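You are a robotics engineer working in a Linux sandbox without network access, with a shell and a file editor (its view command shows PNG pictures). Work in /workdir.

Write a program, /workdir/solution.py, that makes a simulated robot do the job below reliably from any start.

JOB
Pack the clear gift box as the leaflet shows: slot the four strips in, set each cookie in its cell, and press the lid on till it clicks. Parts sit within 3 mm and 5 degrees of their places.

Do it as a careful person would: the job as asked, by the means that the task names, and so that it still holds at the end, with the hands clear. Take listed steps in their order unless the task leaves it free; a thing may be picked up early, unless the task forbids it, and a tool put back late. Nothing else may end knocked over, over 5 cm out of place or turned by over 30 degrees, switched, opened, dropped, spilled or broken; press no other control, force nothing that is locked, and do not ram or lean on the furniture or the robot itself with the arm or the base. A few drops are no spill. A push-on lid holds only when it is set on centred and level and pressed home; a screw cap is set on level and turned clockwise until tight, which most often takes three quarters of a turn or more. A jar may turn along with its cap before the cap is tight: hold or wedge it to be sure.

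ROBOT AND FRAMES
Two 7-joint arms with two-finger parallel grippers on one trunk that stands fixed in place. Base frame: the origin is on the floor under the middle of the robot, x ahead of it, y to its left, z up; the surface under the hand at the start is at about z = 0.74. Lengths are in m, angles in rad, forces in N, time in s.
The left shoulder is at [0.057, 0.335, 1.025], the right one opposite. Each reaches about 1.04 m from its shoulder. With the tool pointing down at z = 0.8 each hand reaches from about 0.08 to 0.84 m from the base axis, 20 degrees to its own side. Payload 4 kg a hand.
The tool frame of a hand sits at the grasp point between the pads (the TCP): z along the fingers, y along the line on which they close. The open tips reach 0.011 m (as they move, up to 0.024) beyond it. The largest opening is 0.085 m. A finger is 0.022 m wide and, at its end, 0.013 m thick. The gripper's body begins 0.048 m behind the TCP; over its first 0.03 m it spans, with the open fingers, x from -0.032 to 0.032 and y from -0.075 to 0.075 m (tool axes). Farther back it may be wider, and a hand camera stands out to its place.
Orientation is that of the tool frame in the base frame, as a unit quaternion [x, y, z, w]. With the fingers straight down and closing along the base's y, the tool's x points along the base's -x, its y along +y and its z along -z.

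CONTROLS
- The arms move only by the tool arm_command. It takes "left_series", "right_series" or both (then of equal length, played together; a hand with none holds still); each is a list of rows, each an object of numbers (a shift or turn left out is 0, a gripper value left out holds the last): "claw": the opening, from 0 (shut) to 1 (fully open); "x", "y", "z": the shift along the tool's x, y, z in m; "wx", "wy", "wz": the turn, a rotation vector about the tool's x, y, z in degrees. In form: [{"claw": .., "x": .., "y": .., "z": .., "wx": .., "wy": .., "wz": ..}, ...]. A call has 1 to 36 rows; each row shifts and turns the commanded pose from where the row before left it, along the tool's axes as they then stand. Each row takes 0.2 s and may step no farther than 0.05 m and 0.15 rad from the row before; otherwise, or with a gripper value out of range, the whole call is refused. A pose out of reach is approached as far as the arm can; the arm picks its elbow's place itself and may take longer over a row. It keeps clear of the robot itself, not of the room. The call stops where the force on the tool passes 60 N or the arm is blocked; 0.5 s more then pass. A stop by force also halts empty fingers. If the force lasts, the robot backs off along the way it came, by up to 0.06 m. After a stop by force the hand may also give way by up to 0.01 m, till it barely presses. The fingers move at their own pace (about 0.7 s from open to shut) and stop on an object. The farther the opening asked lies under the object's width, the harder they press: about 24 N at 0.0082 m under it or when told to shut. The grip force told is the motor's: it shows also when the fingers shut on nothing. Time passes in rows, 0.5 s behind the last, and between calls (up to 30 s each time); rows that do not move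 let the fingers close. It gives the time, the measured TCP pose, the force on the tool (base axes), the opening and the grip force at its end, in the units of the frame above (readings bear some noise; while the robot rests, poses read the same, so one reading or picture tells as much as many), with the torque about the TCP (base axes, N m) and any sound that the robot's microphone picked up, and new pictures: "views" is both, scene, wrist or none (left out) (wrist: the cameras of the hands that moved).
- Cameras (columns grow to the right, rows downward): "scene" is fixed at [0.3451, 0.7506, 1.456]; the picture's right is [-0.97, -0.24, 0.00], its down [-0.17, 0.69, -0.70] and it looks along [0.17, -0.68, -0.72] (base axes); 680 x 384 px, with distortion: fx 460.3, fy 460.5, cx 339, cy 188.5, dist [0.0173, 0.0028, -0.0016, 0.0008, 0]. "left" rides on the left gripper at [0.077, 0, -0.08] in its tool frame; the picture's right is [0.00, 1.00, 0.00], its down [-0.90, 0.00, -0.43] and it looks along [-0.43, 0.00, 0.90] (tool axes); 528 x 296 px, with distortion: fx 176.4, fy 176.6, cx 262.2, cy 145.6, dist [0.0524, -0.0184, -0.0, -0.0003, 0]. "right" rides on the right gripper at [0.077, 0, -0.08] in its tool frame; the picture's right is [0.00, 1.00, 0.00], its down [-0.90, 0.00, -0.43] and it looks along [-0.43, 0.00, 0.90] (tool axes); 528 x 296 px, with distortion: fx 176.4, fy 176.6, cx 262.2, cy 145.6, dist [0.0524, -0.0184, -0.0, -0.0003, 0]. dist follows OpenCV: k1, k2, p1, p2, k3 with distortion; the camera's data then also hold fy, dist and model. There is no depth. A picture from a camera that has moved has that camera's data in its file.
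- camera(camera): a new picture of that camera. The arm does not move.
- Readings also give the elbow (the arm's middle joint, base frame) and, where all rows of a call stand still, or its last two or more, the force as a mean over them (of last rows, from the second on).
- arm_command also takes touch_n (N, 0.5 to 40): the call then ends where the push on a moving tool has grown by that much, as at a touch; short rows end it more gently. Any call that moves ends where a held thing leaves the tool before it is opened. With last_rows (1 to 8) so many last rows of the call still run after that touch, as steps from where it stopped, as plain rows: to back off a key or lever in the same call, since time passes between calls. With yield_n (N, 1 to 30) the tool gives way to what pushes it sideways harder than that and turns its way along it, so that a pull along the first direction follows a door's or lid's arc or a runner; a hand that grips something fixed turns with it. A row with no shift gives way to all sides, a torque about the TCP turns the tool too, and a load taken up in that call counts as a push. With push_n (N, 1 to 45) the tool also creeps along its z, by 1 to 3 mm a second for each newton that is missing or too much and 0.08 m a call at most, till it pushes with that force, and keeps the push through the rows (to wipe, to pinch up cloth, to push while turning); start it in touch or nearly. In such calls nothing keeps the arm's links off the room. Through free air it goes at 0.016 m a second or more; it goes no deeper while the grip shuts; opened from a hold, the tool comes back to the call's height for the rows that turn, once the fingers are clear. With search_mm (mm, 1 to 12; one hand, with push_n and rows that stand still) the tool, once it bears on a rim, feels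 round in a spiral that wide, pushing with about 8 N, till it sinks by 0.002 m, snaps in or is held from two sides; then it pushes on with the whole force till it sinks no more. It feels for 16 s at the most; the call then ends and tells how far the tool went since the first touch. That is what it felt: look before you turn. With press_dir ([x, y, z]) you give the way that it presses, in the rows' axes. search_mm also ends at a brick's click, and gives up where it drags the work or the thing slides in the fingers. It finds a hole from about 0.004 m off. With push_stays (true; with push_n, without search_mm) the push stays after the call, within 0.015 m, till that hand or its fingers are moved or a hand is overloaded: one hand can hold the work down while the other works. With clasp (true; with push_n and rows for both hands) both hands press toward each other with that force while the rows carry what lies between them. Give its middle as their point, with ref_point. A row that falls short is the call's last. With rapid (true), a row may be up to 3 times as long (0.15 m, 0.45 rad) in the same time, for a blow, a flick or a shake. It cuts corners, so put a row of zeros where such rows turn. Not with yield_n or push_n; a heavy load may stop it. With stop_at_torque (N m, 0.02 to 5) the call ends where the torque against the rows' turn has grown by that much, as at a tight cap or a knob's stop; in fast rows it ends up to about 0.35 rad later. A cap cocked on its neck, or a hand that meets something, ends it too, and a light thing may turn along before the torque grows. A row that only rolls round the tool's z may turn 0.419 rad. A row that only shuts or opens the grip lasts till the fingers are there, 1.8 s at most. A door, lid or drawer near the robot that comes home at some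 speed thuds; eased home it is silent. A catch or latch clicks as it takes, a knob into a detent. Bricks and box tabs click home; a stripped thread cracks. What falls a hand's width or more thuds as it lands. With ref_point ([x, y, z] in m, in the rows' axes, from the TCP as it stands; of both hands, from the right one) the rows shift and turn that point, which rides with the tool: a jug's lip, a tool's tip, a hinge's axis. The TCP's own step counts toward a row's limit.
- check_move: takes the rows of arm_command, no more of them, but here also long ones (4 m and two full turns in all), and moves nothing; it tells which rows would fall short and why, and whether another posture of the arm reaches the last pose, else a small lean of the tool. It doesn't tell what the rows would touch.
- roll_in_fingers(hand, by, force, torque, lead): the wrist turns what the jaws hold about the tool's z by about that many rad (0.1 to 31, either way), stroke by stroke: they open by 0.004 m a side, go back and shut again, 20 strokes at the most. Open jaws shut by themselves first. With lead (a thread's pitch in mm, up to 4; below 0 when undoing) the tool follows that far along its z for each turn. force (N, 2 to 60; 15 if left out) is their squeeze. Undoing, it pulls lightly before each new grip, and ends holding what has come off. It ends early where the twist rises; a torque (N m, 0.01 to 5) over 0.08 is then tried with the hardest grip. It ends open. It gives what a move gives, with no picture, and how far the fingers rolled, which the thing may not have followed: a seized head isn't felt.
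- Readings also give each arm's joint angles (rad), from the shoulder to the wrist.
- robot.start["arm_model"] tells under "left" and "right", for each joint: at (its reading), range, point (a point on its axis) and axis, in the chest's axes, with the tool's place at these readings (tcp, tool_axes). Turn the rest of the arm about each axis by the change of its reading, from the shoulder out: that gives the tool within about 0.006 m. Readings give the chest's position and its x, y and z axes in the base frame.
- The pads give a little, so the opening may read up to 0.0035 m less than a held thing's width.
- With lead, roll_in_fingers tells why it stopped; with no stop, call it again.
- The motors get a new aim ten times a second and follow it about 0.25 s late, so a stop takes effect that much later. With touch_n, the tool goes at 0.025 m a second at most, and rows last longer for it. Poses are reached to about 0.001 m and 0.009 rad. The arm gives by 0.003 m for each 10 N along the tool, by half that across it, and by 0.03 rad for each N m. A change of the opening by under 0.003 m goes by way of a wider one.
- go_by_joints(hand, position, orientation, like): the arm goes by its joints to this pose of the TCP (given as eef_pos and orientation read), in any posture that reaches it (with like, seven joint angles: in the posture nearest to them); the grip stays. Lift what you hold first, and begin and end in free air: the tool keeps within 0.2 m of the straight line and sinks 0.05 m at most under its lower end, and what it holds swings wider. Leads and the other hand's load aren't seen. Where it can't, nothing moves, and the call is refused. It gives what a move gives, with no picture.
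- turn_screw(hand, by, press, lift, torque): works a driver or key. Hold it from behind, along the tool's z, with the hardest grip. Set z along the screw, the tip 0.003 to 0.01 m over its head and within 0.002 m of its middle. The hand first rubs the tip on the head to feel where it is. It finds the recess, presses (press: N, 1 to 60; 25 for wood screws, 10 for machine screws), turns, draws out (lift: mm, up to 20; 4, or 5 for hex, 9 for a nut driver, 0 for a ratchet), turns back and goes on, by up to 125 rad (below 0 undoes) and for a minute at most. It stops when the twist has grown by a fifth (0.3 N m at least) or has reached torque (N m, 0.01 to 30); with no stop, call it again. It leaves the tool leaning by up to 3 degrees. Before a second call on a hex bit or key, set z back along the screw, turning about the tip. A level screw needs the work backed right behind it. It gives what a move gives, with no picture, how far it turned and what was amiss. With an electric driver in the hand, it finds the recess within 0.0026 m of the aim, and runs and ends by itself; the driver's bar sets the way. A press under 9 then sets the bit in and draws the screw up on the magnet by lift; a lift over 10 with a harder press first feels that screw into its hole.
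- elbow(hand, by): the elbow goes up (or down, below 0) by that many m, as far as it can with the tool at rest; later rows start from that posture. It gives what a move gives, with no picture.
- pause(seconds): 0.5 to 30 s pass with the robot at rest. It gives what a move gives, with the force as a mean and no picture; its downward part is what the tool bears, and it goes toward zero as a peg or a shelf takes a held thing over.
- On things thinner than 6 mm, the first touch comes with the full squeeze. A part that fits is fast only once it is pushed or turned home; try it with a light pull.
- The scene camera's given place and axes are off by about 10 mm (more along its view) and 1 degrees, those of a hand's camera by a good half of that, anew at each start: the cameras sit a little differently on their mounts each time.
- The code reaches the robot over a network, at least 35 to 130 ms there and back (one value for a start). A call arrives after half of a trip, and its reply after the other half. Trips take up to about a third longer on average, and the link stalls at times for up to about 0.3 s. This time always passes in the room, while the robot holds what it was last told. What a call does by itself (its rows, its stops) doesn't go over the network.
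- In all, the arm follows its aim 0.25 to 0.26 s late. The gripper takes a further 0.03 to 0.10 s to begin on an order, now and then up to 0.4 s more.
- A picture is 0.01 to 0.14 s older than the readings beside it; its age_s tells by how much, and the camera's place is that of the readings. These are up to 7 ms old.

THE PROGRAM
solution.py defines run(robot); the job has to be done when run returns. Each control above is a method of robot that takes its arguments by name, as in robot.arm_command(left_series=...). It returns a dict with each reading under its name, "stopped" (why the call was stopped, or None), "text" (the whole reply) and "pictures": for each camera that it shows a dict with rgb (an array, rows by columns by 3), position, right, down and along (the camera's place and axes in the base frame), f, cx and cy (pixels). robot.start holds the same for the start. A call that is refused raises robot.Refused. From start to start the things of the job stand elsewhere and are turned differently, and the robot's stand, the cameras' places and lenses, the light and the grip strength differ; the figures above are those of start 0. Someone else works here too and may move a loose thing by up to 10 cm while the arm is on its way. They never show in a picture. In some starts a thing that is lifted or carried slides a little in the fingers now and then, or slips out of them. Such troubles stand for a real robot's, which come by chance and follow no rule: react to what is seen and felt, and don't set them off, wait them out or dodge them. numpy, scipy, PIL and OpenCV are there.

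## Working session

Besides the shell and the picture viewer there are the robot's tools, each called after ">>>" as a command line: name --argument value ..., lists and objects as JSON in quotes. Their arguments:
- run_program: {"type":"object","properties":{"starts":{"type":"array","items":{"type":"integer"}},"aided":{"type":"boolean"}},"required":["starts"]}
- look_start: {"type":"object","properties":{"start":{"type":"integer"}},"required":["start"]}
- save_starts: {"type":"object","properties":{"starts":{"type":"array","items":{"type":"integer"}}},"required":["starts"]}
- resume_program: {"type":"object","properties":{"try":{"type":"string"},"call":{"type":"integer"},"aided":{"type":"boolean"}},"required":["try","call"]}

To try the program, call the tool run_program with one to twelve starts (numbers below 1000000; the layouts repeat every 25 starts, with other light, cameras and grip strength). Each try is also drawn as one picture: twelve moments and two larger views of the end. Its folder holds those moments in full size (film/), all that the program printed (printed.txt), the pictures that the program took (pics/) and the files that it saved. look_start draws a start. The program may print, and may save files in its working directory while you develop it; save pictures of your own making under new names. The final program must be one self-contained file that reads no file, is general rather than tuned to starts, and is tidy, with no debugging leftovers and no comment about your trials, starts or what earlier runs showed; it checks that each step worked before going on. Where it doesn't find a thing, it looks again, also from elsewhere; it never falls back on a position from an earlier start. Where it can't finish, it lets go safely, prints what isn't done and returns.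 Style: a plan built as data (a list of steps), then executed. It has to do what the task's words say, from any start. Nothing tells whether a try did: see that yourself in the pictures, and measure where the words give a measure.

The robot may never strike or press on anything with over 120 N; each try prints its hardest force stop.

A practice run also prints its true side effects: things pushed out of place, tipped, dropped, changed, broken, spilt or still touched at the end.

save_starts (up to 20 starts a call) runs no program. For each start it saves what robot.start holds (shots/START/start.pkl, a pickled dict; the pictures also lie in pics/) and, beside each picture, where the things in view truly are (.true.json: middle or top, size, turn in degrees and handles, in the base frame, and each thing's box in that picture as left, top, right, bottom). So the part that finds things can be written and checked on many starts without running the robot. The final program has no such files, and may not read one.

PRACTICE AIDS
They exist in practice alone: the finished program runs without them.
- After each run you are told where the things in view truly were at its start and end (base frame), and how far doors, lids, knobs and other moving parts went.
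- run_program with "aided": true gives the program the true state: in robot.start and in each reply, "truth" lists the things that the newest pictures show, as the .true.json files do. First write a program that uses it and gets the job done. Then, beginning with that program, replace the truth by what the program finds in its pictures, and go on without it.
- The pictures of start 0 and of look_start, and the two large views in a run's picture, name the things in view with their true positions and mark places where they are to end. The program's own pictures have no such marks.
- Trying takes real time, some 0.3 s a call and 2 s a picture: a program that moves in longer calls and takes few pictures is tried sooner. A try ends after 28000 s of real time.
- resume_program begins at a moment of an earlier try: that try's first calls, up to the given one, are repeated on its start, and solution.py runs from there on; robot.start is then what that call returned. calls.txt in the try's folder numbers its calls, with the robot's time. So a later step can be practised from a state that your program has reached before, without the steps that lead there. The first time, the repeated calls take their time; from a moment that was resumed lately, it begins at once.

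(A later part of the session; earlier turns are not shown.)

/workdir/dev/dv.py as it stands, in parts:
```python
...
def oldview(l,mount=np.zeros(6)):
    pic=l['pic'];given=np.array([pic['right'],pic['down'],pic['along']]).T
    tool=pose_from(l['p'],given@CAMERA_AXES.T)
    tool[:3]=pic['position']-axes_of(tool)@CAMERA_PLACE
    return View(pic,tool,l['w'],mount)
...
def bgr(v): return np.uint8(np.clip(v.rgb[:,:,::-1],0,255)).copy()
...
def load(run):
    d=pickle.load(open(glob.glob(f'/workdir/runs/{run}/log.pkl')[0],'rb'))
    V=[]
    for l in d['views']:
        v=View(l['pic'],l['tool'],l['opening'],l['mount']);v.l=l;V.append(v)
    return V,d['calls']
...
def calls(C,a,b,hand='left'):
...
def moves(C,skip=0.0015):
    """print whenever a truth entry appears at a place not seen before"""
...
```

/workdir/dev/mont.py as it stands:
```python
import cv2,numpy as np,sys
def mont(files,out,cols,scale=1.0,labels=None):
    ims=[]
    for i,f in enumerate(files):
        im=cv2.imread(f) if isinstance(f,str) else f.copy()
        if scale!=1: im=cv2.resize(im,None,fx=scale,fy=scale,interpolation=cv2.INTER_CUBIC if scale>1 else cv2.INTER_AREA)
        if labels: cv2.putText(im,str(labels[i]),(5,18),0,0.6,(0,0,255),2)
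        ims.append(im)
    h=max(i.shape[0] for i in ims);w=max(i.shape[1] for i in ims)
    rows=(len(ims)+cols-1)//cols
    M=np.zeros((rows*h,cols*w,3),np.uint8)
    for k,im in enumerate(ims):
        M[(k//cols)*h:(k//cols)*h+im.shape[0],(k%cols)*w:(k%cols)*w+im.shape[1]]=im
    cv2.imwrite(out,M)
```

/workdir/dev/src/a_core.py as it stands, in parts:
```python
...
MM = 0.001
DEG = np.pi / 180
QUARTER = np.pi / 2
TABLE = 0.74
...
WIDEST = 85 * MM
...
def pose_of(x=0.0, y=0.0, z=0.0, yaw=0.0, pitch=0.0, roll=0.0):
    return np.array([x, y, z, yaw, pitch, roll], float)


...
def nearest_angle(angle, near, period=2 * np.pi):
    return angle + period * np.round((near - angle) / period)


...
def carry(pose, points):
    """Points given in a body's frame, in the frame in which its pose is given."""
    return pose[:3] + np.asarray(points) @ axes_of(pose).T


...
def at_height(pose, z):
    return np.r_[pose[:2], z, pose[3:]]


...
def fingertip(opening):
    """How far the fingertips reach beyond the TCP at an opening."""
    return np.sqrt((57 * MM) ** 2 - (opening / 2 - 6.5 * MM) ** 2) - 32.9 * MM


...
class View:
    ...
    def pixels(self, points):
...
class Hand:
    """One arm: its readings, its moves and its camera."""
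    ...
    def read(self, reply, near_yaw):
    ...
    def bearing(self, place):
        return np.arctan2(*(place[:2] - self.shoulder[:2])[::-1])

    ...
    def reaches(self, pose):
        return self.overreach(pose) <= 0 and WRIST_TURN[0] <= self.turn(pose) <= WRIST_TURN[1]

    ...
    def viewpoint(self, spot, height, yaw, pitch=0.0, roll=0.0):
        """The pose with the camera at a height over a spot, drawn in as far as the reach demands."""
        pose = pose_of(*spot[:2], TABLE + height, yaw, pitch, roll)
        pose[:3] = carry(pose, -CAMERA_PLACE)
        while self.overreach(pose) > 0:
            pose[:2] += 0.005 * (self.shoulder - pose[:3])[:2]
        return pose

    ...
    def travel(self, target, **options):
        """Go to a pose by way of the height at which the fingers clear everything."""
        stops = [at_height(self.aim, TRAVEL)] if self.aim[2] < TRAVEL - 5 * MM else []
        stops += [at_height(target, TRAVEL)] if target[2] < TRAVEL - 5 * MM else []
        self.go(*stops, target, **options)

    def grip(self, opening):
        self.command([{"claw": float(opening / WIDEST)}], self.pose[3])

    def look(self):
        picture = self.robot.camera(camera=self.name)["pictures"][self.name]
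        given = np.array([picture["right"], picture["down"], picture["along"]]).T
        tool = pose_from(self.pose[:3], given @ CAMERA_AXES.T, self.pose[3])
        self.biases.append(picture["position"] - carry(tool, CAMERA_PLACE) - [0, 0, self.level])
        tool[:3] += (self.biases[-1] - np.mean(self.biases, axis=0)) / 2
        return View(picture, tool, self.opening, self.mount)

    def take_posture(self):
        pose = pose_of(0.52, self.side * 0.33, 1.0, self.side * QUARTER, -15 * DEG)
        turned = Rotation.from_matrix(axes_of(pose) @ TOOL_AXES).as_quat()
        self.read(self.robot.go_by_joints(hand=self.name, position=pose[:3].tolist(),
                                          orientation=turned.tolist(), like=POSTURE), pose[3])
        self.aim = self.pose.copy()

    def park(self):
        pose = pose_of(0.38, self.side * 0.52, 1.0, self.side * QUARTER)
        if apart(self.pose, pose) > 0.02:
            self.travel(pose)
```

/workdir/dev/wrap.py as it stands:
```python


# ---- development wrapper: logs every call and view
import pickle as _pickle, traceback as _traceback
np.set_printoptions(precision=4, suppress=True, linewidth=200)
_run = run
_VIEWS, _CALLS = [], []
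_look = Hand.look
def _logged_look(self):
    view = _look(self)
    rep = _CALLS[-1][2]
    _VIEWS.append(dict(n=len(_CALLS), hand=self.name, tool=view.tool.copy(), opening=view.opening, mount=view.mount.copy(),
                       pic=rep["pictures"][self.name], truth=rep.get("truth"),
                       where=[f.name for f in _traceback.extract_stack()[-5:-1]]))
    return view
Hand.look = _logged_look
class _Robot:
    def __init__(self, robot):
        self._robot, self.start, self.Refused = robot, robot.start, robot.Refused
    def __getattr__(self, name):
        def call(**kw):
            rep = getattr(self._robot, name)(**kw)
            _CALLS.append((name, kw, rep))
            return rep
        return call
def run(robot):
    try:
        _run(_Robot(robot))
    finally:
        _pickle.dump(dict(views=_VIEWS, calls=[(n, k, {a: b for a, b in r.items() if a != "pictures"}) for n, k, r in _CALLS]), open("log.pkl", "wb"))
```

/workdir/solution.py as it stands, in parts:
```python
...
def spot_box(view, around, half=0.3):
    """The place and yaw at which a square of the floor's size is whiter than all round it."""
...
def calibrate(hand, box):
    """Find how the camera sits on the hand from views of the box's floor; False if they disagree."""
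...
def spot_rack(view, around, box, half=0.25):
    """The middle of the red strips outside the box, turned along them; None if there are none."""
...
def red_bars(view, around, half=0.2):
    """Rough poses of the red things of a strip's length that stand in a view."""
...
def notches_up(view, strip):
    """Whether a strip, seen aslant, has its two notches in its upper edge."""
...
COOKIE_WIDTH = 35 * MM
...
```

View /workdir/dev/m1.png

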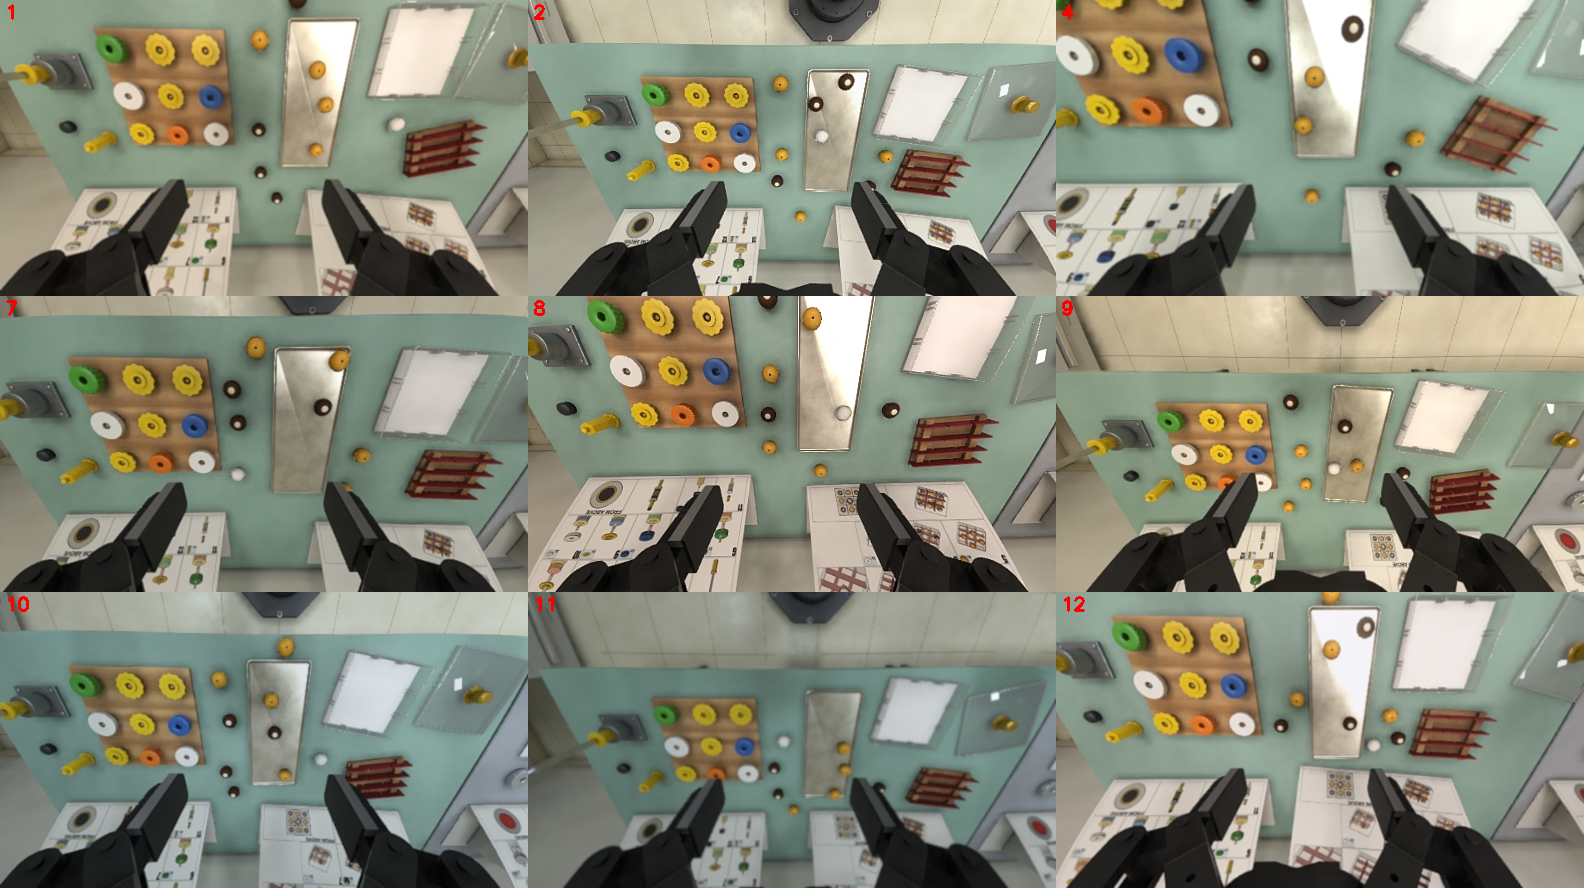

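```bash
cd /workdir/dev; python - <<'EOF'
from dv import *
ims=[];lab=[]
for fn in sorted(glob.glob('../runs/*/survey.pkl'))[:12]:
    d=pickle.load(open(fn,'rb'));s=int(fn.split('start')[1].split('/')[0])
    v=oldview(d['R'][0])
    im=bgr(v)
    for z in (0.74,):
        for x in np.arange(0.3,0.71,0.1):
            for y in np.arange(-0.7,-0.29,0.1):
                p=v.pixels(np.array([x,y,z]));cv2.circle(im,(int(p[0]),int(p[1])),2,(255,0,255),-1)
    ims.append(im);lab.append(s)
    print(s,v.eye,end=';')
mont(ims[:6],'m1.png',3,1,lab)
EOF
```

```text
14 [ 0.5196 -0.2754  1.0967];23 [ 0.5189 -0.2768  1.0969];24 [ 0.5194 -0.2753  1.0969];3 [ 0.5203 -0.2769  1.097 ];5 [ 0.5189 -0.2757  1.0969];6 [ 0.5204 -0.2768  1.0967];25 [ 0.5197 -0.275   1.0969];26 [ 0.5195 -0.2756  1.0969];27 [ 0.5194 -0.2763  1.0963];29 [ 0.5194 -0.2754  1.0965];32 [ 0.5209 -0.2761  1.0968];33 [ 0.5214 -0.2766  1.0967];
```

View /workdir/dev/m1.png

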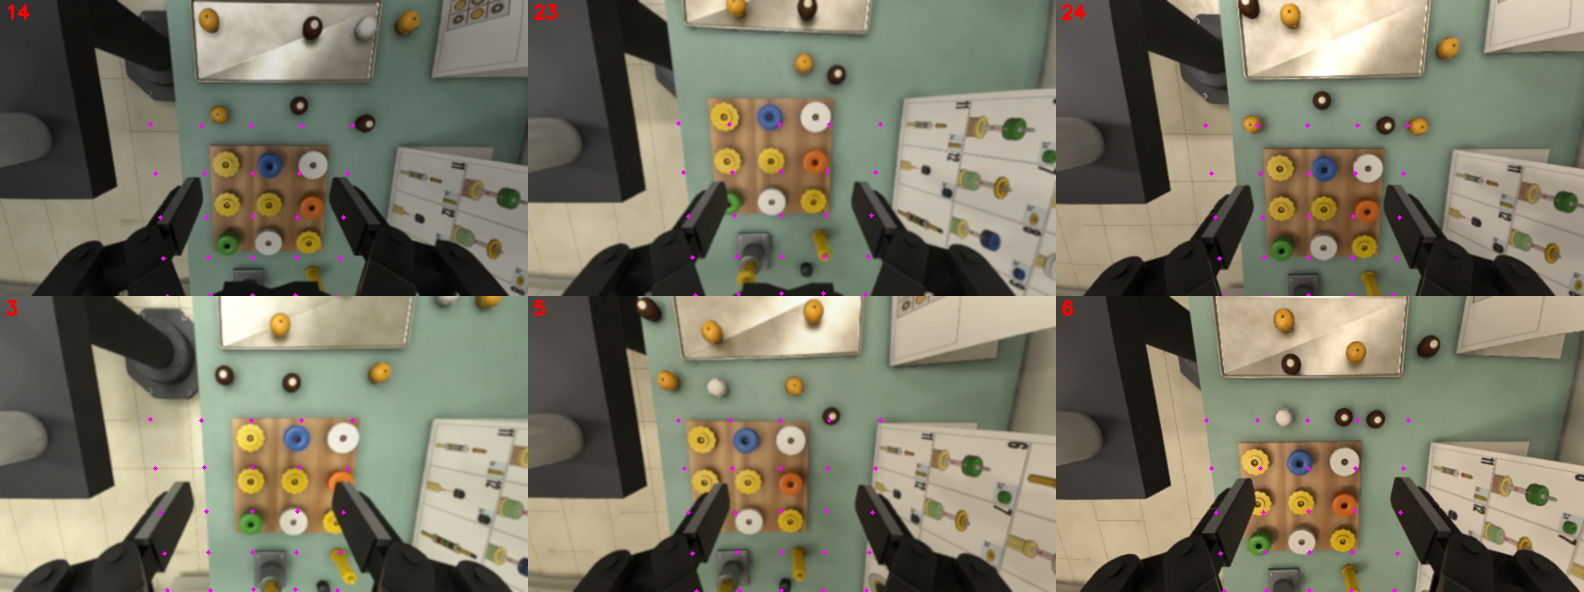

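```bash
cd /workdir/dev; python - <<'EOF'
import re
s=open('src/a_core.py').read()
s=s.replace("pose = pose_of(0.38, self.side * 0.52, 1.0, self.side * QUARTER)\n        if apart","pose = pose_of(0.36, self.side * 0.49 + 0.03, 1.0, self.side * QUARTER)\n        if apart")
open('src/a_core.py','w').write(s)
EOF
cat > exp4.py <<'EOF'
def f(p): return np.r_[(p[:3]*1000).round(1),(p[3:]/DEG).round(1)]
def pinch_pose(place, yaw, pitch):
    pose = pose_of(*place[:2], TABLE + 12.5 * MM, yaw, pitch)
    pose[:3] = carry(pose, [0, 0, fingertip(COOKIE_WIDTH) - 3 * MM])
    return pose
def run(robot):
    left, right = Hand(robot, "left"), Hand(robot, "right")
    for hand in (right, left):
        hand.take_posture()
        hand.grip(WIDEST)
    right.park()
    hand = left
    hand.travel(hand.viewpoint([0.45, 0.02], 0.33, QUARTER, -15 * DEG))
    view = hand.look()
    box = spot_box(view, np.array([0.45, 0.1]))
    rack = spot_rack(view, np.array([0.62, 0.2]), box)
    calibrate(hand, box)
    for _ in range(2):
        yaw = max(nearest_angle(rack[3] + QUARTER, 0, np.pi), hand.bearing(rack) + 10 * DEG)
        hand.travel(hand.viewpoint(carry(pose_of(*rack[:3], yaw), [-0.10, 0, 0]), 0.2, yaw, 12 * DEG))
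        view = hand.look()
        rack = spot_rack(view, rack, box)
    print([(f(b)[[0, 1, 3]], notches_up(view, b)) for b in red_bars(view, rack)])
    left.park()
    hand = right
    hand.travel(hand.viewpoint(box, 0.3, -30 * DEG))
    calibrate(hand, box)
    for spot in [(0.66, 0.05), (0.38, -0.02), (0.38, -0.22), (0.68, -0.2)]:
        hand.travel(hand.viewpoint(spot, 0.3, hand.bearing(np.array(spot)) - np.pi, -20 * DEG))
        hand.look()
    T = robot.camera(camera="scene")["truth"]
    T = [t for t in T if "cookie" in t["name"] and "tray" not in t["name"]]
    for t in T:
        c = pose_of(*t["centre"][:2], TABLE)
        yaw = hand.bearing(c) - np.pi
        hand.travel(hand.viewpoint(c, 0.2, yaw, -20 * DEG), opening=0.05)
        hand.look()
        for pitch in (0, -8, -16, -24, -30):
            pose = pinch_pose(c, yaw, pitch * DEG)
            if hand.reaches(pose): break
        else:
            print("far", t["centre"]); continue
        hand.travel(at_height(pose, pose[2] + 0.035))
        hand.look()
    right.park()
EOF
cat src/*.py exp4.py wrap.py > ../solution.py
```

```text
(no output)
```

>>> run_program --starts '[1,2,4,7,8,9,11,12]' --aided true

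```text
start 1: the program crashed; ended at 113 s after 59 calls; force stops 0; side effects: none; picture: runs/017_start1/film.png
truly, at the start (base frame, m): clear gift box middle [0.358, -0.011, 0.758], turned -90.0 degrees; red divider strip middle [0.521, 0.102, 0.76], turned -76.0 degrees; red divider strip middle [0.553, 0.11, 0.76], turned -76.0 degrees; red divider strip middle [0.585, 0.118, 0.76], turned -76.0 degrees; red divider strip middle [0.617, 0.127, 0.76], turned -76.0 degrees; white sugar cookie middle [0.499, -0.011, 0.753], turned 19.0 degrees; yellow pineapple cookie middle [0.565, -0.187, 0.757], turned -25.0 degrees; yellow pineapple cookie middle [0.381, -0.21, 0.757], turned 165.0 degrees; yellow pineapple cookie middle [0.329, -0.327, 0.753], turned -138.0 degrees; yellow pineapple cookie middle [0.452, -0.181, 0.757], turned -130.0 degrees; brown cocoa cookie middle [0.264, -0.259, 0.753], turned 110.0 degrees; brown cocoa cookie middle [0.725, -0.28, 0.753], turned -175.0 degrees; brown cocoa cookie middle [0.512, -0.331, 0.753], turned 151.0 degrees; brown cocoa cookie middle [0.636, -0.327, 0.753], turned -167.0 degrees; clear square lid middle [0.361, 0.188, 0.76], turned -96.0 degrees; wooden strip rack middle [0.569, 0.114, 0.749], turned -76.0 degrees
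truly, at the end (base frame, m): clear gift box middle [0.358, -0.011, 0.758], turned -90.0 degrees; red divider strip middle [0.521, 0.102, 0.76], turned -76.0 degrees; red divider strip middle [0.553, 0.11, 0.76], turned -76.0 degrees; red divider strip middle [0.585, 0.118, 0.76], turned -76.0 degrees; red divider strip middle [0.617, 0.127, 0.76], turned -76.0 degrees; white sugar cookie middle [0.499, -0.011, 0.753], turned 19.0 degrees; yellow pineapple cookie middle [0.381, -0.21, 0.757], turned 165.0 degrees; yellow pineapple cookie middle [0.329, -0.327, 0.753], turned -138.0 degrees; yellow pineapple cookie middle [0.452, -0.181, 0.757], turned -130.0 degrees; brown cocoa cookie middle [0.264, -0.259, 0.753], turned 110.0 degrees; brown cocoa cookie middle [0.512, -0.331, 0.753], turned 151.0 degrees; clear square lid middle [0.361, 0.188, 0.76], turned -96.0 degrees; long cookie tray middle [0.458, -0.207, 0.744], turned -90.0 degrees; yellow fluted disc middle [0.347, -0.431, 0.761], turned -90.0 degrees; blue grooved ring middle [0.433, -0.431, 0.765], turned -90.0 degrees; cocoa dough round middle [0.338, 0.464, 0.758], turned -90.0 degrees
DEV calib left [357.5 -10.8 743.9   6.2  -0.    0. ] [ 8.3 -3.3 -5.1 -2.6  0.7 -4.2] 0.99
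DEV notch [0.13 0.01]
DEV notch [0.  0.2]
DEV notch [0.  0.2]
[(array([552.8, 111.3, 104.6]), np.True_), (array([585.2, 119.2, 104.3]), np.False_), (array([616.3, 127. , 104.3]), np.False_)]
DEV calib right [357.6 -10.9 743.8   5.8  -0.    0. ] [ 3.3  5.2 -2.3  0.3 -5.  -1.4] 0.99
Traceback (most recent call last):
  File "solution.py", line 698, in run
    _run(_Robot(robot))
    ~~~~^^^^^^^^^^^^^^^
  File "solution.py", line 661, in run
    hand.travel(hand.viewpoint(c, 0.2, yaw, -20 * DEG), opening=0.05)
    ~~~~~~~~~~~^^^^^^^^^^^^^^^^^^^^^^^^^^^^^^^^^^^^^^^^^^^^^^^^^^^^^^
  File "solution.py", line 337, in travel
    self.go(*stops, target, **options)
    ~~~~~~~^^^^^^^^^^^^^^^^^^^^^^^^^^^
  File "solution.py", line 331, in go
    raise Setback(f"the {self.name} arm fell short")
<run_path>.Setback: the right arm fell short

start 2: the program crashed; ended at 118 s after 59 calls; force stops 0; side effects: none; picture: runs/017_start2/film.png
truly, at the start (base frame, m): clear gift box middle [0.426, 0.082, 0.758], turned -98.0 degrees; red divider strip middle [0.557, 0.163, 0.76], turned -98.0 degrees; red divider strip middle [0.59, 0.158, 0.76], turned -98.0 degrees; red divider strip middle [0.623, 0.154, 0.76], turned -98.0 degrees; red divider strip middle [0.655, 0.15, 0.76], turned -98.0 degrees; white sugar cookie middle [0.494, -0.134, 0.757], turned -116.0 degrees; yellow pineapple cookie middle [0.553, 0.038, 0.753], turned -177.0 degrees; yellow pineapple cookie middle [0.372, -0.233, 0.753], turned 81.0 degrees; yellow pineapple cookie middle [0.768, -0.179, 0.753], turned -115.0 degrees; yellow pineapple cookie middle [0.549, -0.234, 0.753], turned -146.0 degrees; brown cocoa cookie middle [0.368, -0.091, 0.757], turned 46.0 degrees;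 brown cocoa cookie middle [0.415, -0.153, 0.757], turned 81.0 degrees; brown cocoa cookie middle [0.635, -0.248, 0.753], turned -65.0 degrees; brown cocoa cookie middle [0.651, 0.015, 0.753], turned -38.0 degrees; clear square lid middle [0.419, 0.302, 0.76], turned 5.0 degrees; yellow fluted disc middle [0.397, -0.331, 0.761], turned -90.0 degrees
truly, at the end (base frame, m): clear gift box middle [0.394, 0.107, 0.758], turned -97.0 degrees; red divider strip middle [0.557, 0.163, 0.76], turned -98.0 degrees; red divider strip middle [0.59, 0.158, 0.76], turned -98.0 degrees; red divider strip middle [0.623, 0.154, 0.76], turned -98.0 degrees; red divider strip middle [0.655, 0.15, 0.76], turned -98.0 degrees; white sugar cookie middle [0.494, -0.134, 0.757], turned -116.0 degrees; yellow pineapple cookie middle [0.553, 0.038, 0.753], turned -177.0 degrees; yellow pineapple cookie middle [0.372, -0.233, 0.753], turned 81.0 degrees; yellow pineapple cookie middle [0.768, -0.179, 0.753], turned -115.0 degrees; yellow pineapple cookie middle [0.549, -0.234, 0.753], turned -146.0 degrees; brown cocoa cookie middle [0.368, -0.091, 0.757], turned 46.0 degrees; brown cocoa cookie middle [0.415, -0.153, 0.757], turned 81.0 degrees; brown cocoa cookie middle [0.635, -0.248, 0.753], turned -65.0 degrees; brown cocoa cookie middle [0.651, 0.015, 0.753], turned -38.0 degrees; clear square lid middle [0.419, 0.302, 0.76], turned 5.0 degrees; yellow fluted disc middle [0.397, -0.331, 0.761], turned -90.0 degrees
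DEV calib left [ 410.7   87.5  773.3 -121.8   -0.     0. ] [-17.6   3.2  35.6   6.6 -10.1   4.9] 0.41
DEV notch [0.11 0.  ]
DEV notch [0.   0.19]
DEV notch [-0.    0.19]
[(array([589.7, 155.1,  83.1]), np.True_), (array([621.8, 150.6,  83.2]), np.False_), (array([652.7, 146.9,  82.8]), np.False_)]
DEV calib right [ 446.8   90.5  746.8 -111.    -0.     0. ] [ -0.2  -9.2 -11.4  28.4   1.5  45.5] 0.23
Traceback (most recent call last):
  File "solution.py", line 698, in run
    _run(_Robot(robot))
    ~~~~^^^^^^^^^^^^^^^
  File "solution.py", line 661, in run
    hand.travel(hand.viewpoint(c, 0.2, yaw, -20 * DEG), opening=0.05)
    ~~~~~~~~~~~^^^^^^^^^^^^^^^^^^^^^^^^^^^^^^^^^^^^^^^^^^^^^^^^^^^^^^
  File "solution.py", line 337, in travel
    self.go(*stops, target, **options)
    ~~~~~~~^^^^^^^^^^^^^^^^^^^^^^^^^^^
  File "solution.py", line 331, in go
    raise Setback(f"the {self.name} arm fell short")
<run_path>.Setback: the right arm fell short

start 4: the program crashed; ended at 106 s after 51 calls; force stops 0; side effects: none; picture: runs/017_start4/film.png
truly, at the start (base frame, m): clear gift box middle [0.373, 0.056, 0.758], turned -113.0 degrees; red divider strip middle [0.528, 0.182, 0.76], turned -108.0 degrees; red divider strip middle [0.56, 0.172, 0.76], turned -108.0 degrees; red divider strip middle [0.591, 0.162, 0.76], turned -108.0 degrees; red divider strip middle [0.623, 0.152, 0.76], turned -108.0 degrees; white sugar cookie middle [0.262, -0.09, 0.753], turned -108.0 degrees; yellow pineapple cookie middle [0.548, -0.202, 0.757], turned 31.0 degrees; yellow pineapple cookie middle [0.462, -0.18, 0.757], turned 98.0 degrees; yellow pineapple cookie middle [0.725, -0.189, 0.753], turned 96.0 degrees; yellow pineapple cookie middle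 [0.577, 0.019, 0.753], turned 135.0 degrees; brown cocoa cookie middle [0.395, -0.122, 0.757], turned 66.0 degrees; brown cocoa cookie middle [0.346, -0.273, 0.753], turned 109.0 degrees; brown cocoa cookie middle [0.65, -0.012, 0.753], turned 125.0 degrees; brown cocoa cookie middle [0.437, -0.272, 0.753], turned -68.0 degrees; clear square lid middle [0.38, 0.274, 0.76], turned 175.0 degrees; long cookie tray middle [0.458, -0.157, 0.744], turned -90.0 degrees
truly, at the end (base frame, m): clear gift box middle [0.373, 0.056, 0.758], turned -113.0 degrees; red divider strip middle [0.528, 0.182, 0.76], turned -108.0 degrees; red divider strip middle [0.56, 0.172, 0.76], turned -108.0 degrees; red divider strip middle [0.591, 0.162, 0.76], turned -108.0 degrees; red divider strip middle [0.623, 0.152, 0.76], turned -108.0 degrees; white sugar cookie middle [0.262, -0.09, 0.753], turned -108.0 degrees; yellow pineapple cookie middle [0.548, -0.202, 0.757], turned 31.0 degrees; yellow pineapple cookie middle [0.462, -0.18, 0.757], turned 98.0 degrees; yellow pineapple cookie middle [0.725, -0.189, 0.753], turned 96.0 degrees; yellow pineapple cookie middle [0.577, 0.019, 0.753], turned 135.0 degrees; brown cocoa cookie middle [0.395, -0.122, 0.757], turned 66.0 degrees; brown cocoa cookie middle [0.346, -0.273, 0.753], turned 109.0 degrees; brown cocoa cookie middle [0.65, -0.012, 0.753], turned 125.0 degrees; brown cocoa cookie middle [0.437, -0.272, 0.753], turned -68.0 degrees; clear square lid middle [0.38, 0.274, 0.76], turned 175.0 degrees; long cookie tray middle [0.458, -0.157, 0.744], turned -90.0 degrees
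DEV calib left [ 373.1   56.1  743.8 -401.6   -0.     0. ] [  5.2   0.1 -11.    5.4  -0.3   1.5] 1.0
DEV notch [0.1  0.01]
DEV notch [0.01 0.18]
DEV notch [0.01 0.18]
[(array([561. , 172.2,  72.6]), np.True_), (array([592.8, 162.2,  72.3]), np.False_), (array([623.3, 152. ,  72.2]), np.False_)]
DEV calib right [ 373.1   55.9  743.9 -401.    -0.     0. ] [-0.9 -1.1 -0.3 -2.2  2.8  2.4] 1.0
Traceback (most recent call last):
  File "solution.py", line 698, in run
    _run(_Robot(robot))
    ~~~~^^^^^^^^^^^^^^^
  File "solution.py", line 661, in run
    hand.travel(hand.viewpoint(c, 0.2, yaw, -20 * DEG), opening=0.05)
    ~~~~~~~~~~~^^^^^^^^^^^^^^^^^^^^^^^^^^^^^^^^^^^^^^^^^^^^^^^^^^^^^^
  File "solution.py", line 337, in travel
    self.go(*stops, target, **options)
    ~~~~~~~^^^^^^^^^^^^^^^^^^^^^^^^^^^
  File "solution.py", line 331, in go
    raise Setback(f"the {self.name} arm fell short")
<run_path>.Setback: the right arm fell short

start 7: the program crashed; ended at 106 s after 55 calls; force stops 0; side effects: none; picture: runs/017_start7/film.png
truly, at the start (base frame, m): clear gift box middle [0.482, 0.073, 0.758], turned -4.0 degrees; red divider strip middle [0.616, 0.188, 0.76], turned -92.0 degrees; red divider strip middle [0.649, 0.187, 0.76], turned -92.0 degrees; red divider strip middle [0.682, 0.185, 0.76], turned -92.0 degrees; red divider strip middle [0.715, 0.184, 0.76], turned -92.0 degrees; white sugar cookie middle [0.66, -0.305, 0.753], turned -69.0 degrees; yellow pineapple cookie middle [0.395, -0.257, 0.753], turned 90.0 degrees; yellow pineapple cookie middle [0.61, -0.023, 0.753], turned 151.0 degrees; yellow pineapple cookie middle [0.416, -0.111, 0.757], turned 172.0 degrees; yellow pineapple cookie middle [0.707, -0.045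, 0.753], turned -79.0 degrees; brown cocoa cookie middle [0.531, -0.296, 0.753], turned 105.0 degrees; brown cocoa cookie middle [0.464, -0.303, 0.753], turned -178.0 degrees; brown cocoa cookie middle [0.498, -0.127, 0.757], turned 121.0 degrees; brown cocoa cookie middle [0.762, -0.023, 0.753], turned 98.0 degrees; clear square lid middle [0.495, 0.29, 0.76], turned -90.0 degrees; wooden strip rack middle [0.665, 0.186, 0.749], turned -92.0 degrees
truly, at the end (base frame, m): clear gift box middle [0.482, 0.073, 0.758], turned -4.0 degrees; red divider strip middle [0.616, 0.188, 0.76], turned -92.0 degrees; red divider strip middle [0.649, 0.187, 0.76], turned -92.0 degrees; red divider strip middle [0.682, 0.185, 0.76], turned -92.0 degrees; red divider strip middle [0.715, 0.184, 0.76], turned -92.0 degrees; white sugar cookie middle [0.66, -0.305, 0.753], turned -69.0 degrees; yellow pineapple cookie middle [0.395, -0.257, 0.753], turned 90.0 degrees; yellow pineapple cookie middle [0.61, -0.023, 0.753], turned 151.0 degrees; yellow pineapple cookie middle [0.416, -0.111, 0.757], turned 172.0 degrees; yellow pineapple cookie middle [0.707, -0.045, 0.753], turned -79.0 degrees; brown cocoa cookie middle [0.531, -0.296, 0.753], turned 105.0 degrees; brown cocoa cookie middle [0.464, -0.303, 0.753], turned -178.0 degrees; brown cocoa cookie middle [0.498, -0.127, 0.757], turned 121.0 degrees; brown cocoa cookie middle [0.762, -0.023, 0.753], turned 98.0 degrees; clear square lid middle [0.495, 0.29, 0.76], turned -90.0 degrees; yellow fluted disc middle [0.447, -0.381, 0.761], turned -90.0 degrees
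DEV calib left [481.7  73.  744.1 -62.3  -0.    0. ] [  2.5   0.3  -1.5   2.8  -5.1 -10.5] 0.99
DEV notch [0.14 0.01]
DEV notch [0.01 0.18]
DEV notch [0.01 0.18]
[(array([649.8, 186.6,  87.9]), np.True_), (array([682.9, 185.5,  87.7]), np.False_), (array([715.2, 183.7,  87.7]), np.False_)]
DEV calib right [481.8  72.8 743.8 -63.2  -0.    0. ] [ 1.9  5.3 -5.6 -1.6  0.4 -5.9] 0.98
Traceback (most recent call last):
  File "solution.py", line 698, in run
    _run(_Robot(robot))
    ~~~~^^^^^^^^^^^^^^^
  File "solution.py", line 661, in run
    hand.travel(hand.viewpoint(c, 0.2, yaw, -20 * DEG), opening=0.05)
    ~~~~~~~~~~~^^^^^^^^^^^^^^^^^^^^^^^^^^^^^^^^^^^^^^^^^^^^^^^^^^^^^^
  File "solution.py", line 337, in travel
    self.go(*stops, target, **options)
    ~~~~~~~^^^^^^^^^^^^^^^^^^^^^^^^^^^
  File "solution.py", line 331, in go
    raise Setback(f"the {self.name} arm fell short")
<run_path>.Setback: the right arm fell short

start 8: the program ran to its end; ended at 140 s after 75 calls; force stops 0; side effects: none; picture: runs/017_start8/film.png
truly, at the start (base frame, m): clear gift box middle [0.372, 0.076, 0.758], turned -98.0 degrees; red divider strip middle [0.55, 0.126, 0.76], turned -86.0 degrees; red divider strip middle [0.583, 0.129, 0.76], turned -86.0 degrees; red divider strip middle [0.616, 0.131, 0.76], turned -86.0 degrees; red divider strip middle [0.649, 0.133, 0.76], turned -86.0 degrees; white sugar cookie middle [0.522, -0.122, 0.757], turned -113.0 degrees; yellow pineapple cookie middle [0.439, -0.279, 0.753], turned 162.0 degrees; yellow pineapple cookie middle [0.35, -0.199, 0.757], turned -153.0 degrees; yellow pineapple cookie middle [0.607, -0.292, 0.753], turned -99.0 degrees; yellow pineapple cookie middle [0.677, -0.163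, 0.753], turned 137.0 degrees; brown cocoa cookie middle [0.271, -0.208, 0.753], turned 107.0 degrees; brown cocoa cookie middle [0.524, -0.289, 0.753], turned 119.0 degrees; brown cocoa cookie middle [0.317, -0.276, 0.753], turned -6.0 degrees; brown cocoa cookie middle [0.519, -0.018, 0.753], turned 80.0 degrees; clear square lid middle [0.416, 0.31, 0.76], turned 10.0 degrees; long cookie tray middle [0.458, -0.157, 0.744], turned -90.0 degrees
truly, at the end (base frame, m): clear gift box middle [0.372, 0.076, 0.758], turned -98.0 degrees; red divider strip middle [0.55, 0.126, 0.76], turned -86.0 degrees; red divider strip middle [0.583, 0.129, 0.76], turned -86.0 degrees; red divider strip middle [0.616, 0.131, 0.76], turned -86.0 degrees; red divider strip middle [0.649, 0.133, 0.76], turned -86.0 degrees; white sugar cookie middle [0.522, -0.122, 0.757], turned -113.0 degrees; yellow pineapple cookie middle [0.439, -0.279, 0.753], turned 162.0 degrees; yellow pineapple cookie middle [0.607, -0.292, 0.753], turned -99.0 degrees; yellow pineapple cookie middle [0.677, -0.163, 0.753], turned 137.0 degrees; brown cocoa cookie middle [0.524, -0.289, 0.753], turned 119.0 degrees; brown cocoa cookie middle [0.317, -0.276, 0.753], turned -6.0 degrees; brown cocoa cookie middle [0.519, -0.018, 0.753], turned 80.0 degrees; clear square lid middle [0.416, 0.31, 0.76], turned 10.0 degrees; yellow fluted disc middle [0.347, -0.467, 0.761], turned -90.0 degrees; cocoa dough round middle [0.338, 0.514, 0.758], turned -90.0 degrees; cocoa dough round middle [0.413, 0.514, 0.758], turned -90.0 degrees
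DEV calib left [ 371.9   76.4  743.6 -134.9   -0.     0. ] [-3.5 -0.   5.2 -5.3 -6.3 -4. ] 0.99
DEV notch [0.16 0.01]
DEV notch [0.   0.22]
DEV notch [0.  0.2]
[(array([584.3, 128.9,  94.1]), np.True_), (array([617.5, 131.3,  93.7]), np.False_), (array([650. , 133.4,  93.8]), np.False_)]
DEV calib right [ 371.9   76.4  743.7 -133.9   -0.     0. ] [ -1.3   1.8  -3.4   0.5   4.3 -15.2] 0.99

start 9: the program ran to its end; ended at 158 s after 87 calls; force stops 0; side effects: none; picture: runs/017_start9/film.png
truly, at the start (base frame, m): clear gift box middle [0.5, 0.151, 0.758], turned -98.0 degrees; red divider strip middle [0.661, 0.252, 0.76], turned -79.0 degrees; red divider strip middle [0.694, 0.258, 0.76], turned -79.0 degrees; red divider strip middle [0.726, 0.264, 0.76], turned -79.0 degrees; red divider strip middle [0.758, 0.27, 0.76], turned -79.0 degrees; white sugar cookie middle [0.629, -0.086, 0.757], turned 8.0 degrees; yellow pineapple cookie middle [0.58, -0.172, 0.753], turned -129.0 degrees; yellow pineapple cookie middle [0.684, -0.163, 0.753], turned -53.0 degrees; yellow pineapple cookie middle [0.62, -0.028, 0.757], turned -55.0 degrees; yellow pineapple cookie middle [0.768, -0.217, 0.753], turned -51.0 degrees; brown cocoa cookie middle [0.648, 0.098, 0.753], turned 8.0 degrees; brown cocoa cookie middle [0.456, -0.189, 0.753], turned 71.0 degrees; brown cocoa cookie middle [0.512, -0.066, 0.757], turned 174.0 degrees; brown cocoa cookie middle [0.747, 0.069, 0.753], turned -72.0 degrees; clear square lid middle [0.545, 0.442, 0.76], turned -91.0 degrees; yellow fluted disc middle [0.497, -0.281, 0.761], turned -90.0 degrees
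truly, at the end (base frame, m): clear gift box middle [0.523, 0.207, 0.758], turned -98.0 degrees; red divider strip middle [0.661, 0.252, 0.76], turned -79.0 degrees; red divider strip middle [0.694, 0.258, 0.76], turned -79.0 degrees; red divider strip middle [0.726, 0.264, 0.76], turned -79.0 degrees; red divider strip middle [0.758, 0.27, 0.76], turned -79.0 degrees; white sugar cookie middle [0.629, -0.086, 0.757], turned 8.0 degrees; yellow pineapple cookie middle [0.58, -0.172, 0.753], turned -129.0 degrees; yellow pineapple cookie middle [0.684, -0.163, 0.753], turned -53.0 degrees; yellow pineapple cookie middle [0.62, -0.028, 0.757], turned -55.0 degrees; yellow pineapple cookie middle [0.768, -0.217, 0.753], turned -51.0 degrees; brown cocoa cookie middle [0.648, 0.098, 0.753], turned 8.0 degrees; brown cocoa cookie middle [0.456, -0.189, 0.753], turned 71.0 degrees; brown cocoa cookie middle [0.512, -0.066, 0.757], turned 174.0 degrees; brown cocoa cookie middle [0.747, 0.069, 0.753], turned -72.0 degrees; clear square lid middle [0.545, 0.442, 0.76], turned -91.0 degrees; green dotted ring middle [0.497, -0.453, 0.765], turned -90.0 degrees
DEV calib left [ 514.1  148.2  743.5 -141.2   -0.     0. ] [-3.3  1.1 -2.5 -2.3 -7.1  5.6] 0.38
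DEV notch [0.17 0.02]
DEV notch [0.   0.22]
DEV notch [0.01 0.27]
[(array([696.7, 257.9, 100.8]), np.True_), (array([729.6, 264.4, 100.4]), np.False_), (array([761.8, 270.2, 100.6]), np.False_)]
DEV calib right [512.7 145.8 739.5 -70.9  -0.    0. ] [  2.2 -16.8  -6.2  55.1  -6.9  90.5] 0.2

start 11: the program ran to its end; ended at 153 s after 87 calls; force stops 0; side effects: none; picture: runs/017_start11/film.png
truly, at the start (base frame, m): clear gift box middle [0.502, 0.184, 0.758], turned -6.0 degrees; red divider strip middle [0.684, 0.332, 0.76], turned -98.0 degrees; red divider strip middle [0.716, 0.327, 0.76], turned -98.0 degrees; red divider strip middle [0.749, 0.322, 0.76], turned -98.0 degrees; red divider strip middle [0.782, 0.318, 0.76], turned -98.0 degrees; white sugar cookie middle [0.573, -0.13, 0.753], turned 160.0 degrees; yellow pineapple cookie middle [0.593, 0.029, 0.757], turned 145.0 degrees; yellow pineapple cookie middle [0.753, 0.023, 0.757], turned 77.0 degrees; yellow pineapple cookie middle [0.824, -0.102, 0.753], turned -50.0 degrees; yellow pineapple cookie middle [0.663, 0.042, 0.757], turned 27.0 degrees; brown cocoa cookie middle [0.66, -0.159, 0.753], turned -93.0 degrees; brown cocoa cookie middle [0.757, -0.151, 0.753], turned 155.0 degrees; brown cocoa cookie middle [0.732, 0.154, 0.753], turned 142.0 degrees; brown cocoa cookie middle [0.792, 0.091, 0.753], turned -90.0 degrees; clear square lid middle [0.526, 0.402, 0.76], turned -77.0 degrees; yellow fluted disc middle [0.497, -0.231, 0.761], turned -90.0 degrees
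truly, at the end (base frame, m): clear gift box middle [0.502, 0.184, 0.758], turned -6.0 degrees; red divider strip middle [0.684, 0.332, 0.76], turned -98.0 degrees; red divider strip middle [0.716, 0.327, 0.76], turned -98.0 degrees; red divider strip middle [0.749, 0.322, 0.76], turned -98.0 degrees; red divider strip middle [0.782, 0.318, 0.76], turned -98.0 degrees; yellow pineapple cookie middle [0.753, 0.023, 0.757], turned 77.0 degrees; yellow pineapple cookie middle [0.824, -0.102, 0.753], turned -50.0 degrees; yellow pineapple cookie middle [0.664, -0.011, 0.757], turned 21.0 degrees; brown cocoa cookie middle [0.66, -0.159, 0.753], turned -93.0 degrees; brown cocoa cookie middle [0.757, -0.151, 0.753], turned 155.0 degrees; brown cocoa cookie middle [0.732, 0.154, 0.753], turned 142.0 degrees; brown cocoa cookie middle [0.792, 0.091, 0.753], turned -90.0 degrees; clear square lid middle [0.526, 0.402, 0.76], turned -77.0 degrees; green dotted ring middle [0.497, -0.403, 0.765], turned -90.0 degrees; yellow fluted disc middle [0.497, -0.317, 0.761], turned -90.0 degrees; white guide ring middle [0.583, -0.403, 0.761], turned -90.0 degrees
DEV calib left [ 502.1  184.6  743.3 -111.    -0.     0. ] [ 6.5 -2.2 -2.1  3.1  6.2  6.7] 0.98
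DEV notch [0.1  0.01]
DEV notch [0.   0.16]
DEV notch [0.01 0.19]
[(array([717.4, 326.5,  82.1]), np.True_), (array([750.4, 323.4,  81.8]), np.False_), (array([782.5, 319.3,  81.8]), np.False_)]
DEV calib right [ 502.2  184.6  744.  -111.5   -0.     0. ] [-5.2  2.4  2.5  3.1 -2.4 -4. ] 0.98

start 12: the program crashed; ended at 110 s after 55 calls; force stops 0; side effects: none; picture: runs/017_start12/film.png
truly, at the start (base frame, m): clear gift box middle [0.364, 0.137, 0.758], turned -91.0 degrees; red divider strip middle [0.503, 0.21, 0.76], turned -93.0 degrees; red divider strip middle [0.536, 0.208, 0.76], turned -93.0 degrees; red divider strip middle [0.569, 0.206, 0.76], turned -93.0 degrees; red divider strip middle [0.602, 0.205, 0.76], turned -93.0 degrees; white sugar cookie middle [0.578, 0.035, 0.753], turned 36.0 degrees; yellow pineapple cookie middle [0.277, -0.083, 0.753], turned -114.0 degrees; yellow pineapple cookie middle [0.463, -0.152, 0.753], turned -174.0 degrees; yellow pineapple cookie middle [0.364, -0.079, 0.757], turned -62.0 degrees; yellow pineapple cookie middle [0.501, 0.062, 0.753], turned -55.0 degrees; brown cocoa cookie middle [0.527, -0.195, 0.753], turned 105.0 degrees; brown cocoa cookie middle [0.519, -0.03, 0.757], turned -95.0 degrees; brown cocoa cookie middle [0.328, -0.017, 0.757], turned 121.0 degrees; brown cocoa cookie middle [0.56, 0.093, 0.753], turned 90.0 degrees; clear square lid middle [0.37, 0.409, 0.76], turned 167.0 degrees; long cookie tray middle [0.458, -0.057, 0.744], turned -90.0 degrees
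truly, at the end (base frame, m): clear gift box middle [0.364, 0.137, 0.758], turned -91.0 degrees; red divider strip middle [0.503, 0.21, 0.76], turned -93.0 degrees; red divider strip middle [0.536, 0.208, 0.76], turned -93.0 degrees; red divider strip middle [0.569, 0.206, 0.76], turned -93.0 degrees; red divider strip middle [0.602, 0.205, 0.76], turned -93.0 degrees; white sugar cookie middle [0.578, 0.035, 0.753], turned 36.0 degrees; yellow pineapple cookie middle [0.277, -0.083, 0.753], turned -114.0 degrees; yellow pineapple cookie middle [0.463, -0.152, 0.753], turned -174.0 degrees; yellow pineapple cookie middle [0.364, -0.079, 0.757], turned -62.0 degrees; yellow pineapple cookie middle [0.501, 0.062, 0.753], turned -55.0 degrees; brown cocoa cookie middle [0.527, -0.195, 0.753], turned 105.0 degrees; brown cocoa cookie middle [0.519, -0.03, 0.757], turned -95.0 degrees; brown cocoa cookie middle [0.328, -0.017, 0.757], turned 121.0 degrees; brown cocoa cookie middle [0.56, 0.093, 0.753], turned 90.0 degrees; clear square lid middle [0.37, 0.409, 0.76], turned 167.0 degrees; yellow fluted disc middle [0.347, -0.281, 0.761], turned -90.0 degrees
DEV calib left [364.  137.2 743.4 -12.3  -0.    0. ] [-3.   3.3 -1.6  1.3  4.1 -4.2] 0.99
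DEV notch [0.1  0.01]
DEV notch [0.15 0.  ]
DEV notch [0.01 0.21]
DEV notch [0.   0.19]
[(array([503.9, 210.5,  86.6]), np.True_), (array([536.8, 208.2,  86.9]), np.True_), (array([569.8, 207. ,  86.6]), np.False_), (array([602.3, 204.6,  86.8]), np.False_)]
DEV calib right [364.  136.9 744.  -10.9  -0.    0. ] [-2.4  8.3  8.7 -3.  -5.4  1.4] 0.97
Traceback (most recent call last):
  File "solution.py", line 698, in run
    _run(_Robot(robot))
    ~~~~^^^^^^^^^^^^^^^
  File "solution.py", line 661, in run
    hand.travel(hand.viewpoint(c, 0.2, yaw, -20 * DEG), opening=0.05)
    ~~~~~~~~~~~^^^^^^^^^^^^^^^^^^^^^^^^^^^^^^^^^^^^^^^^^^^^^^^^^^^^^^
  File "solution.py", line 337, in travel
    self.go(*stops, target, **options)
    ~~~~~~~^^^^^^^^^^^^^^^^^^^^^^^^^^^
  File "solution.py", line 331, in go
    raise Setback(f"the {self.name} arm fell short")
<run_path>.Setback: the right arm fell short
```

```bash
cd /workdir/dev; python - <<'EOF'
from dv import *
ims=[];lab=[]
for s in (1,2,4,7,12):
    V,C=load(f'017_start{s}')
    calls(C,len(C),len(C),'right')
    r=C[-1][2];print('   ',r['right_joint angles'],[l for l in r['text'].split('\n') if not l.startswith(('left','right_','chest','time'))], 'prev',C[-3][2]['right_eef_pos'],C[-3][2]['right_joint angles'])
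for s in (1,2,4,7,9,12):
    V,C=load(f'017_start{s}')
    ims.append(bgr(V[9]));lab.append(s)
mont(ims,'m1.png',3,1,lab)
for s in (2,9,11):
    V,C=load(f'017_start{s}');moves(C)
import pickle
d=pickle.load(open('../shots/0/start.pkl','rb'))
print([j['range'] for j in d['arm_model']['right']['joints']] if 'joints' in d['arm_model']['right'] else d['arm_model']['right'])
EOF
```

```text
59 arm_command 13 t 113.5 p [ 357.2 -223.6  837.7] asked [-225.7  -39.4   30.6] err [18.7  3.8 -0.2] [-0.58  1.63 -0.62] F [0.1, 0.1, 0.9] [-0.01, -0.02, 0.0] 0.0503 
    [0.309, 0.283, -0.024, 2.531, -0.178, 0.01, 0.208] ['right hand out of reach, approached as far as the arm can: row 7 (row 7: joint 4 at its end (1 is at the shoulder); short by 0.014 m and 0.017 rad)', "right joints allow a turn about the tool's z of: [4.189, -5.934]"] prev [0.5642, -0.188, 0.8073] [0.363, 0.764, 0.148, 1.55, -0.136, 0.836, 0.122]
59 arm_command 17 t 117.7 p [ 352.7 -219.5  838.9] asked [-224.3 -284.5   30.4] err [24.4 27.4  1.7] [-0.68  1.84  2.24] F [-0.3, 0.0, 0.0] [0.01, 0.0, -0.01] 0.0506 
    [0.342, 0.274, -0.014, 2.532, 0.113, 0.019, -0.119] ['right hand out of reach, approached as far as the arm can: row 11 (row 11: joint 4 at its end (1 is at the shoulder); short by 0.034 m and 0.052 rad)', "right joints allow a turn about the tool's z of: [3.491, -4.538]"] prev [0.5526, 0.0376, 0.8068] [0.59, 0.949, -0.103, 1.138, 0.093, 1.058, -0.049]
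51 arm_command 17 t 105.5 p [ 297.8 -138.6  853.1] asked [-402.6   83.7 -101.3] err [ 64.3 -12.   16.6] [-0.11  0.39 -6.31] F [0.2, 0.1, -0.6] [-0.03, -0.01, -0.02] 0.0498 Traceback (most recent call last):
  File "<stdin>", line 6, in <module>
KeyError: 'right_eef_pos'
```

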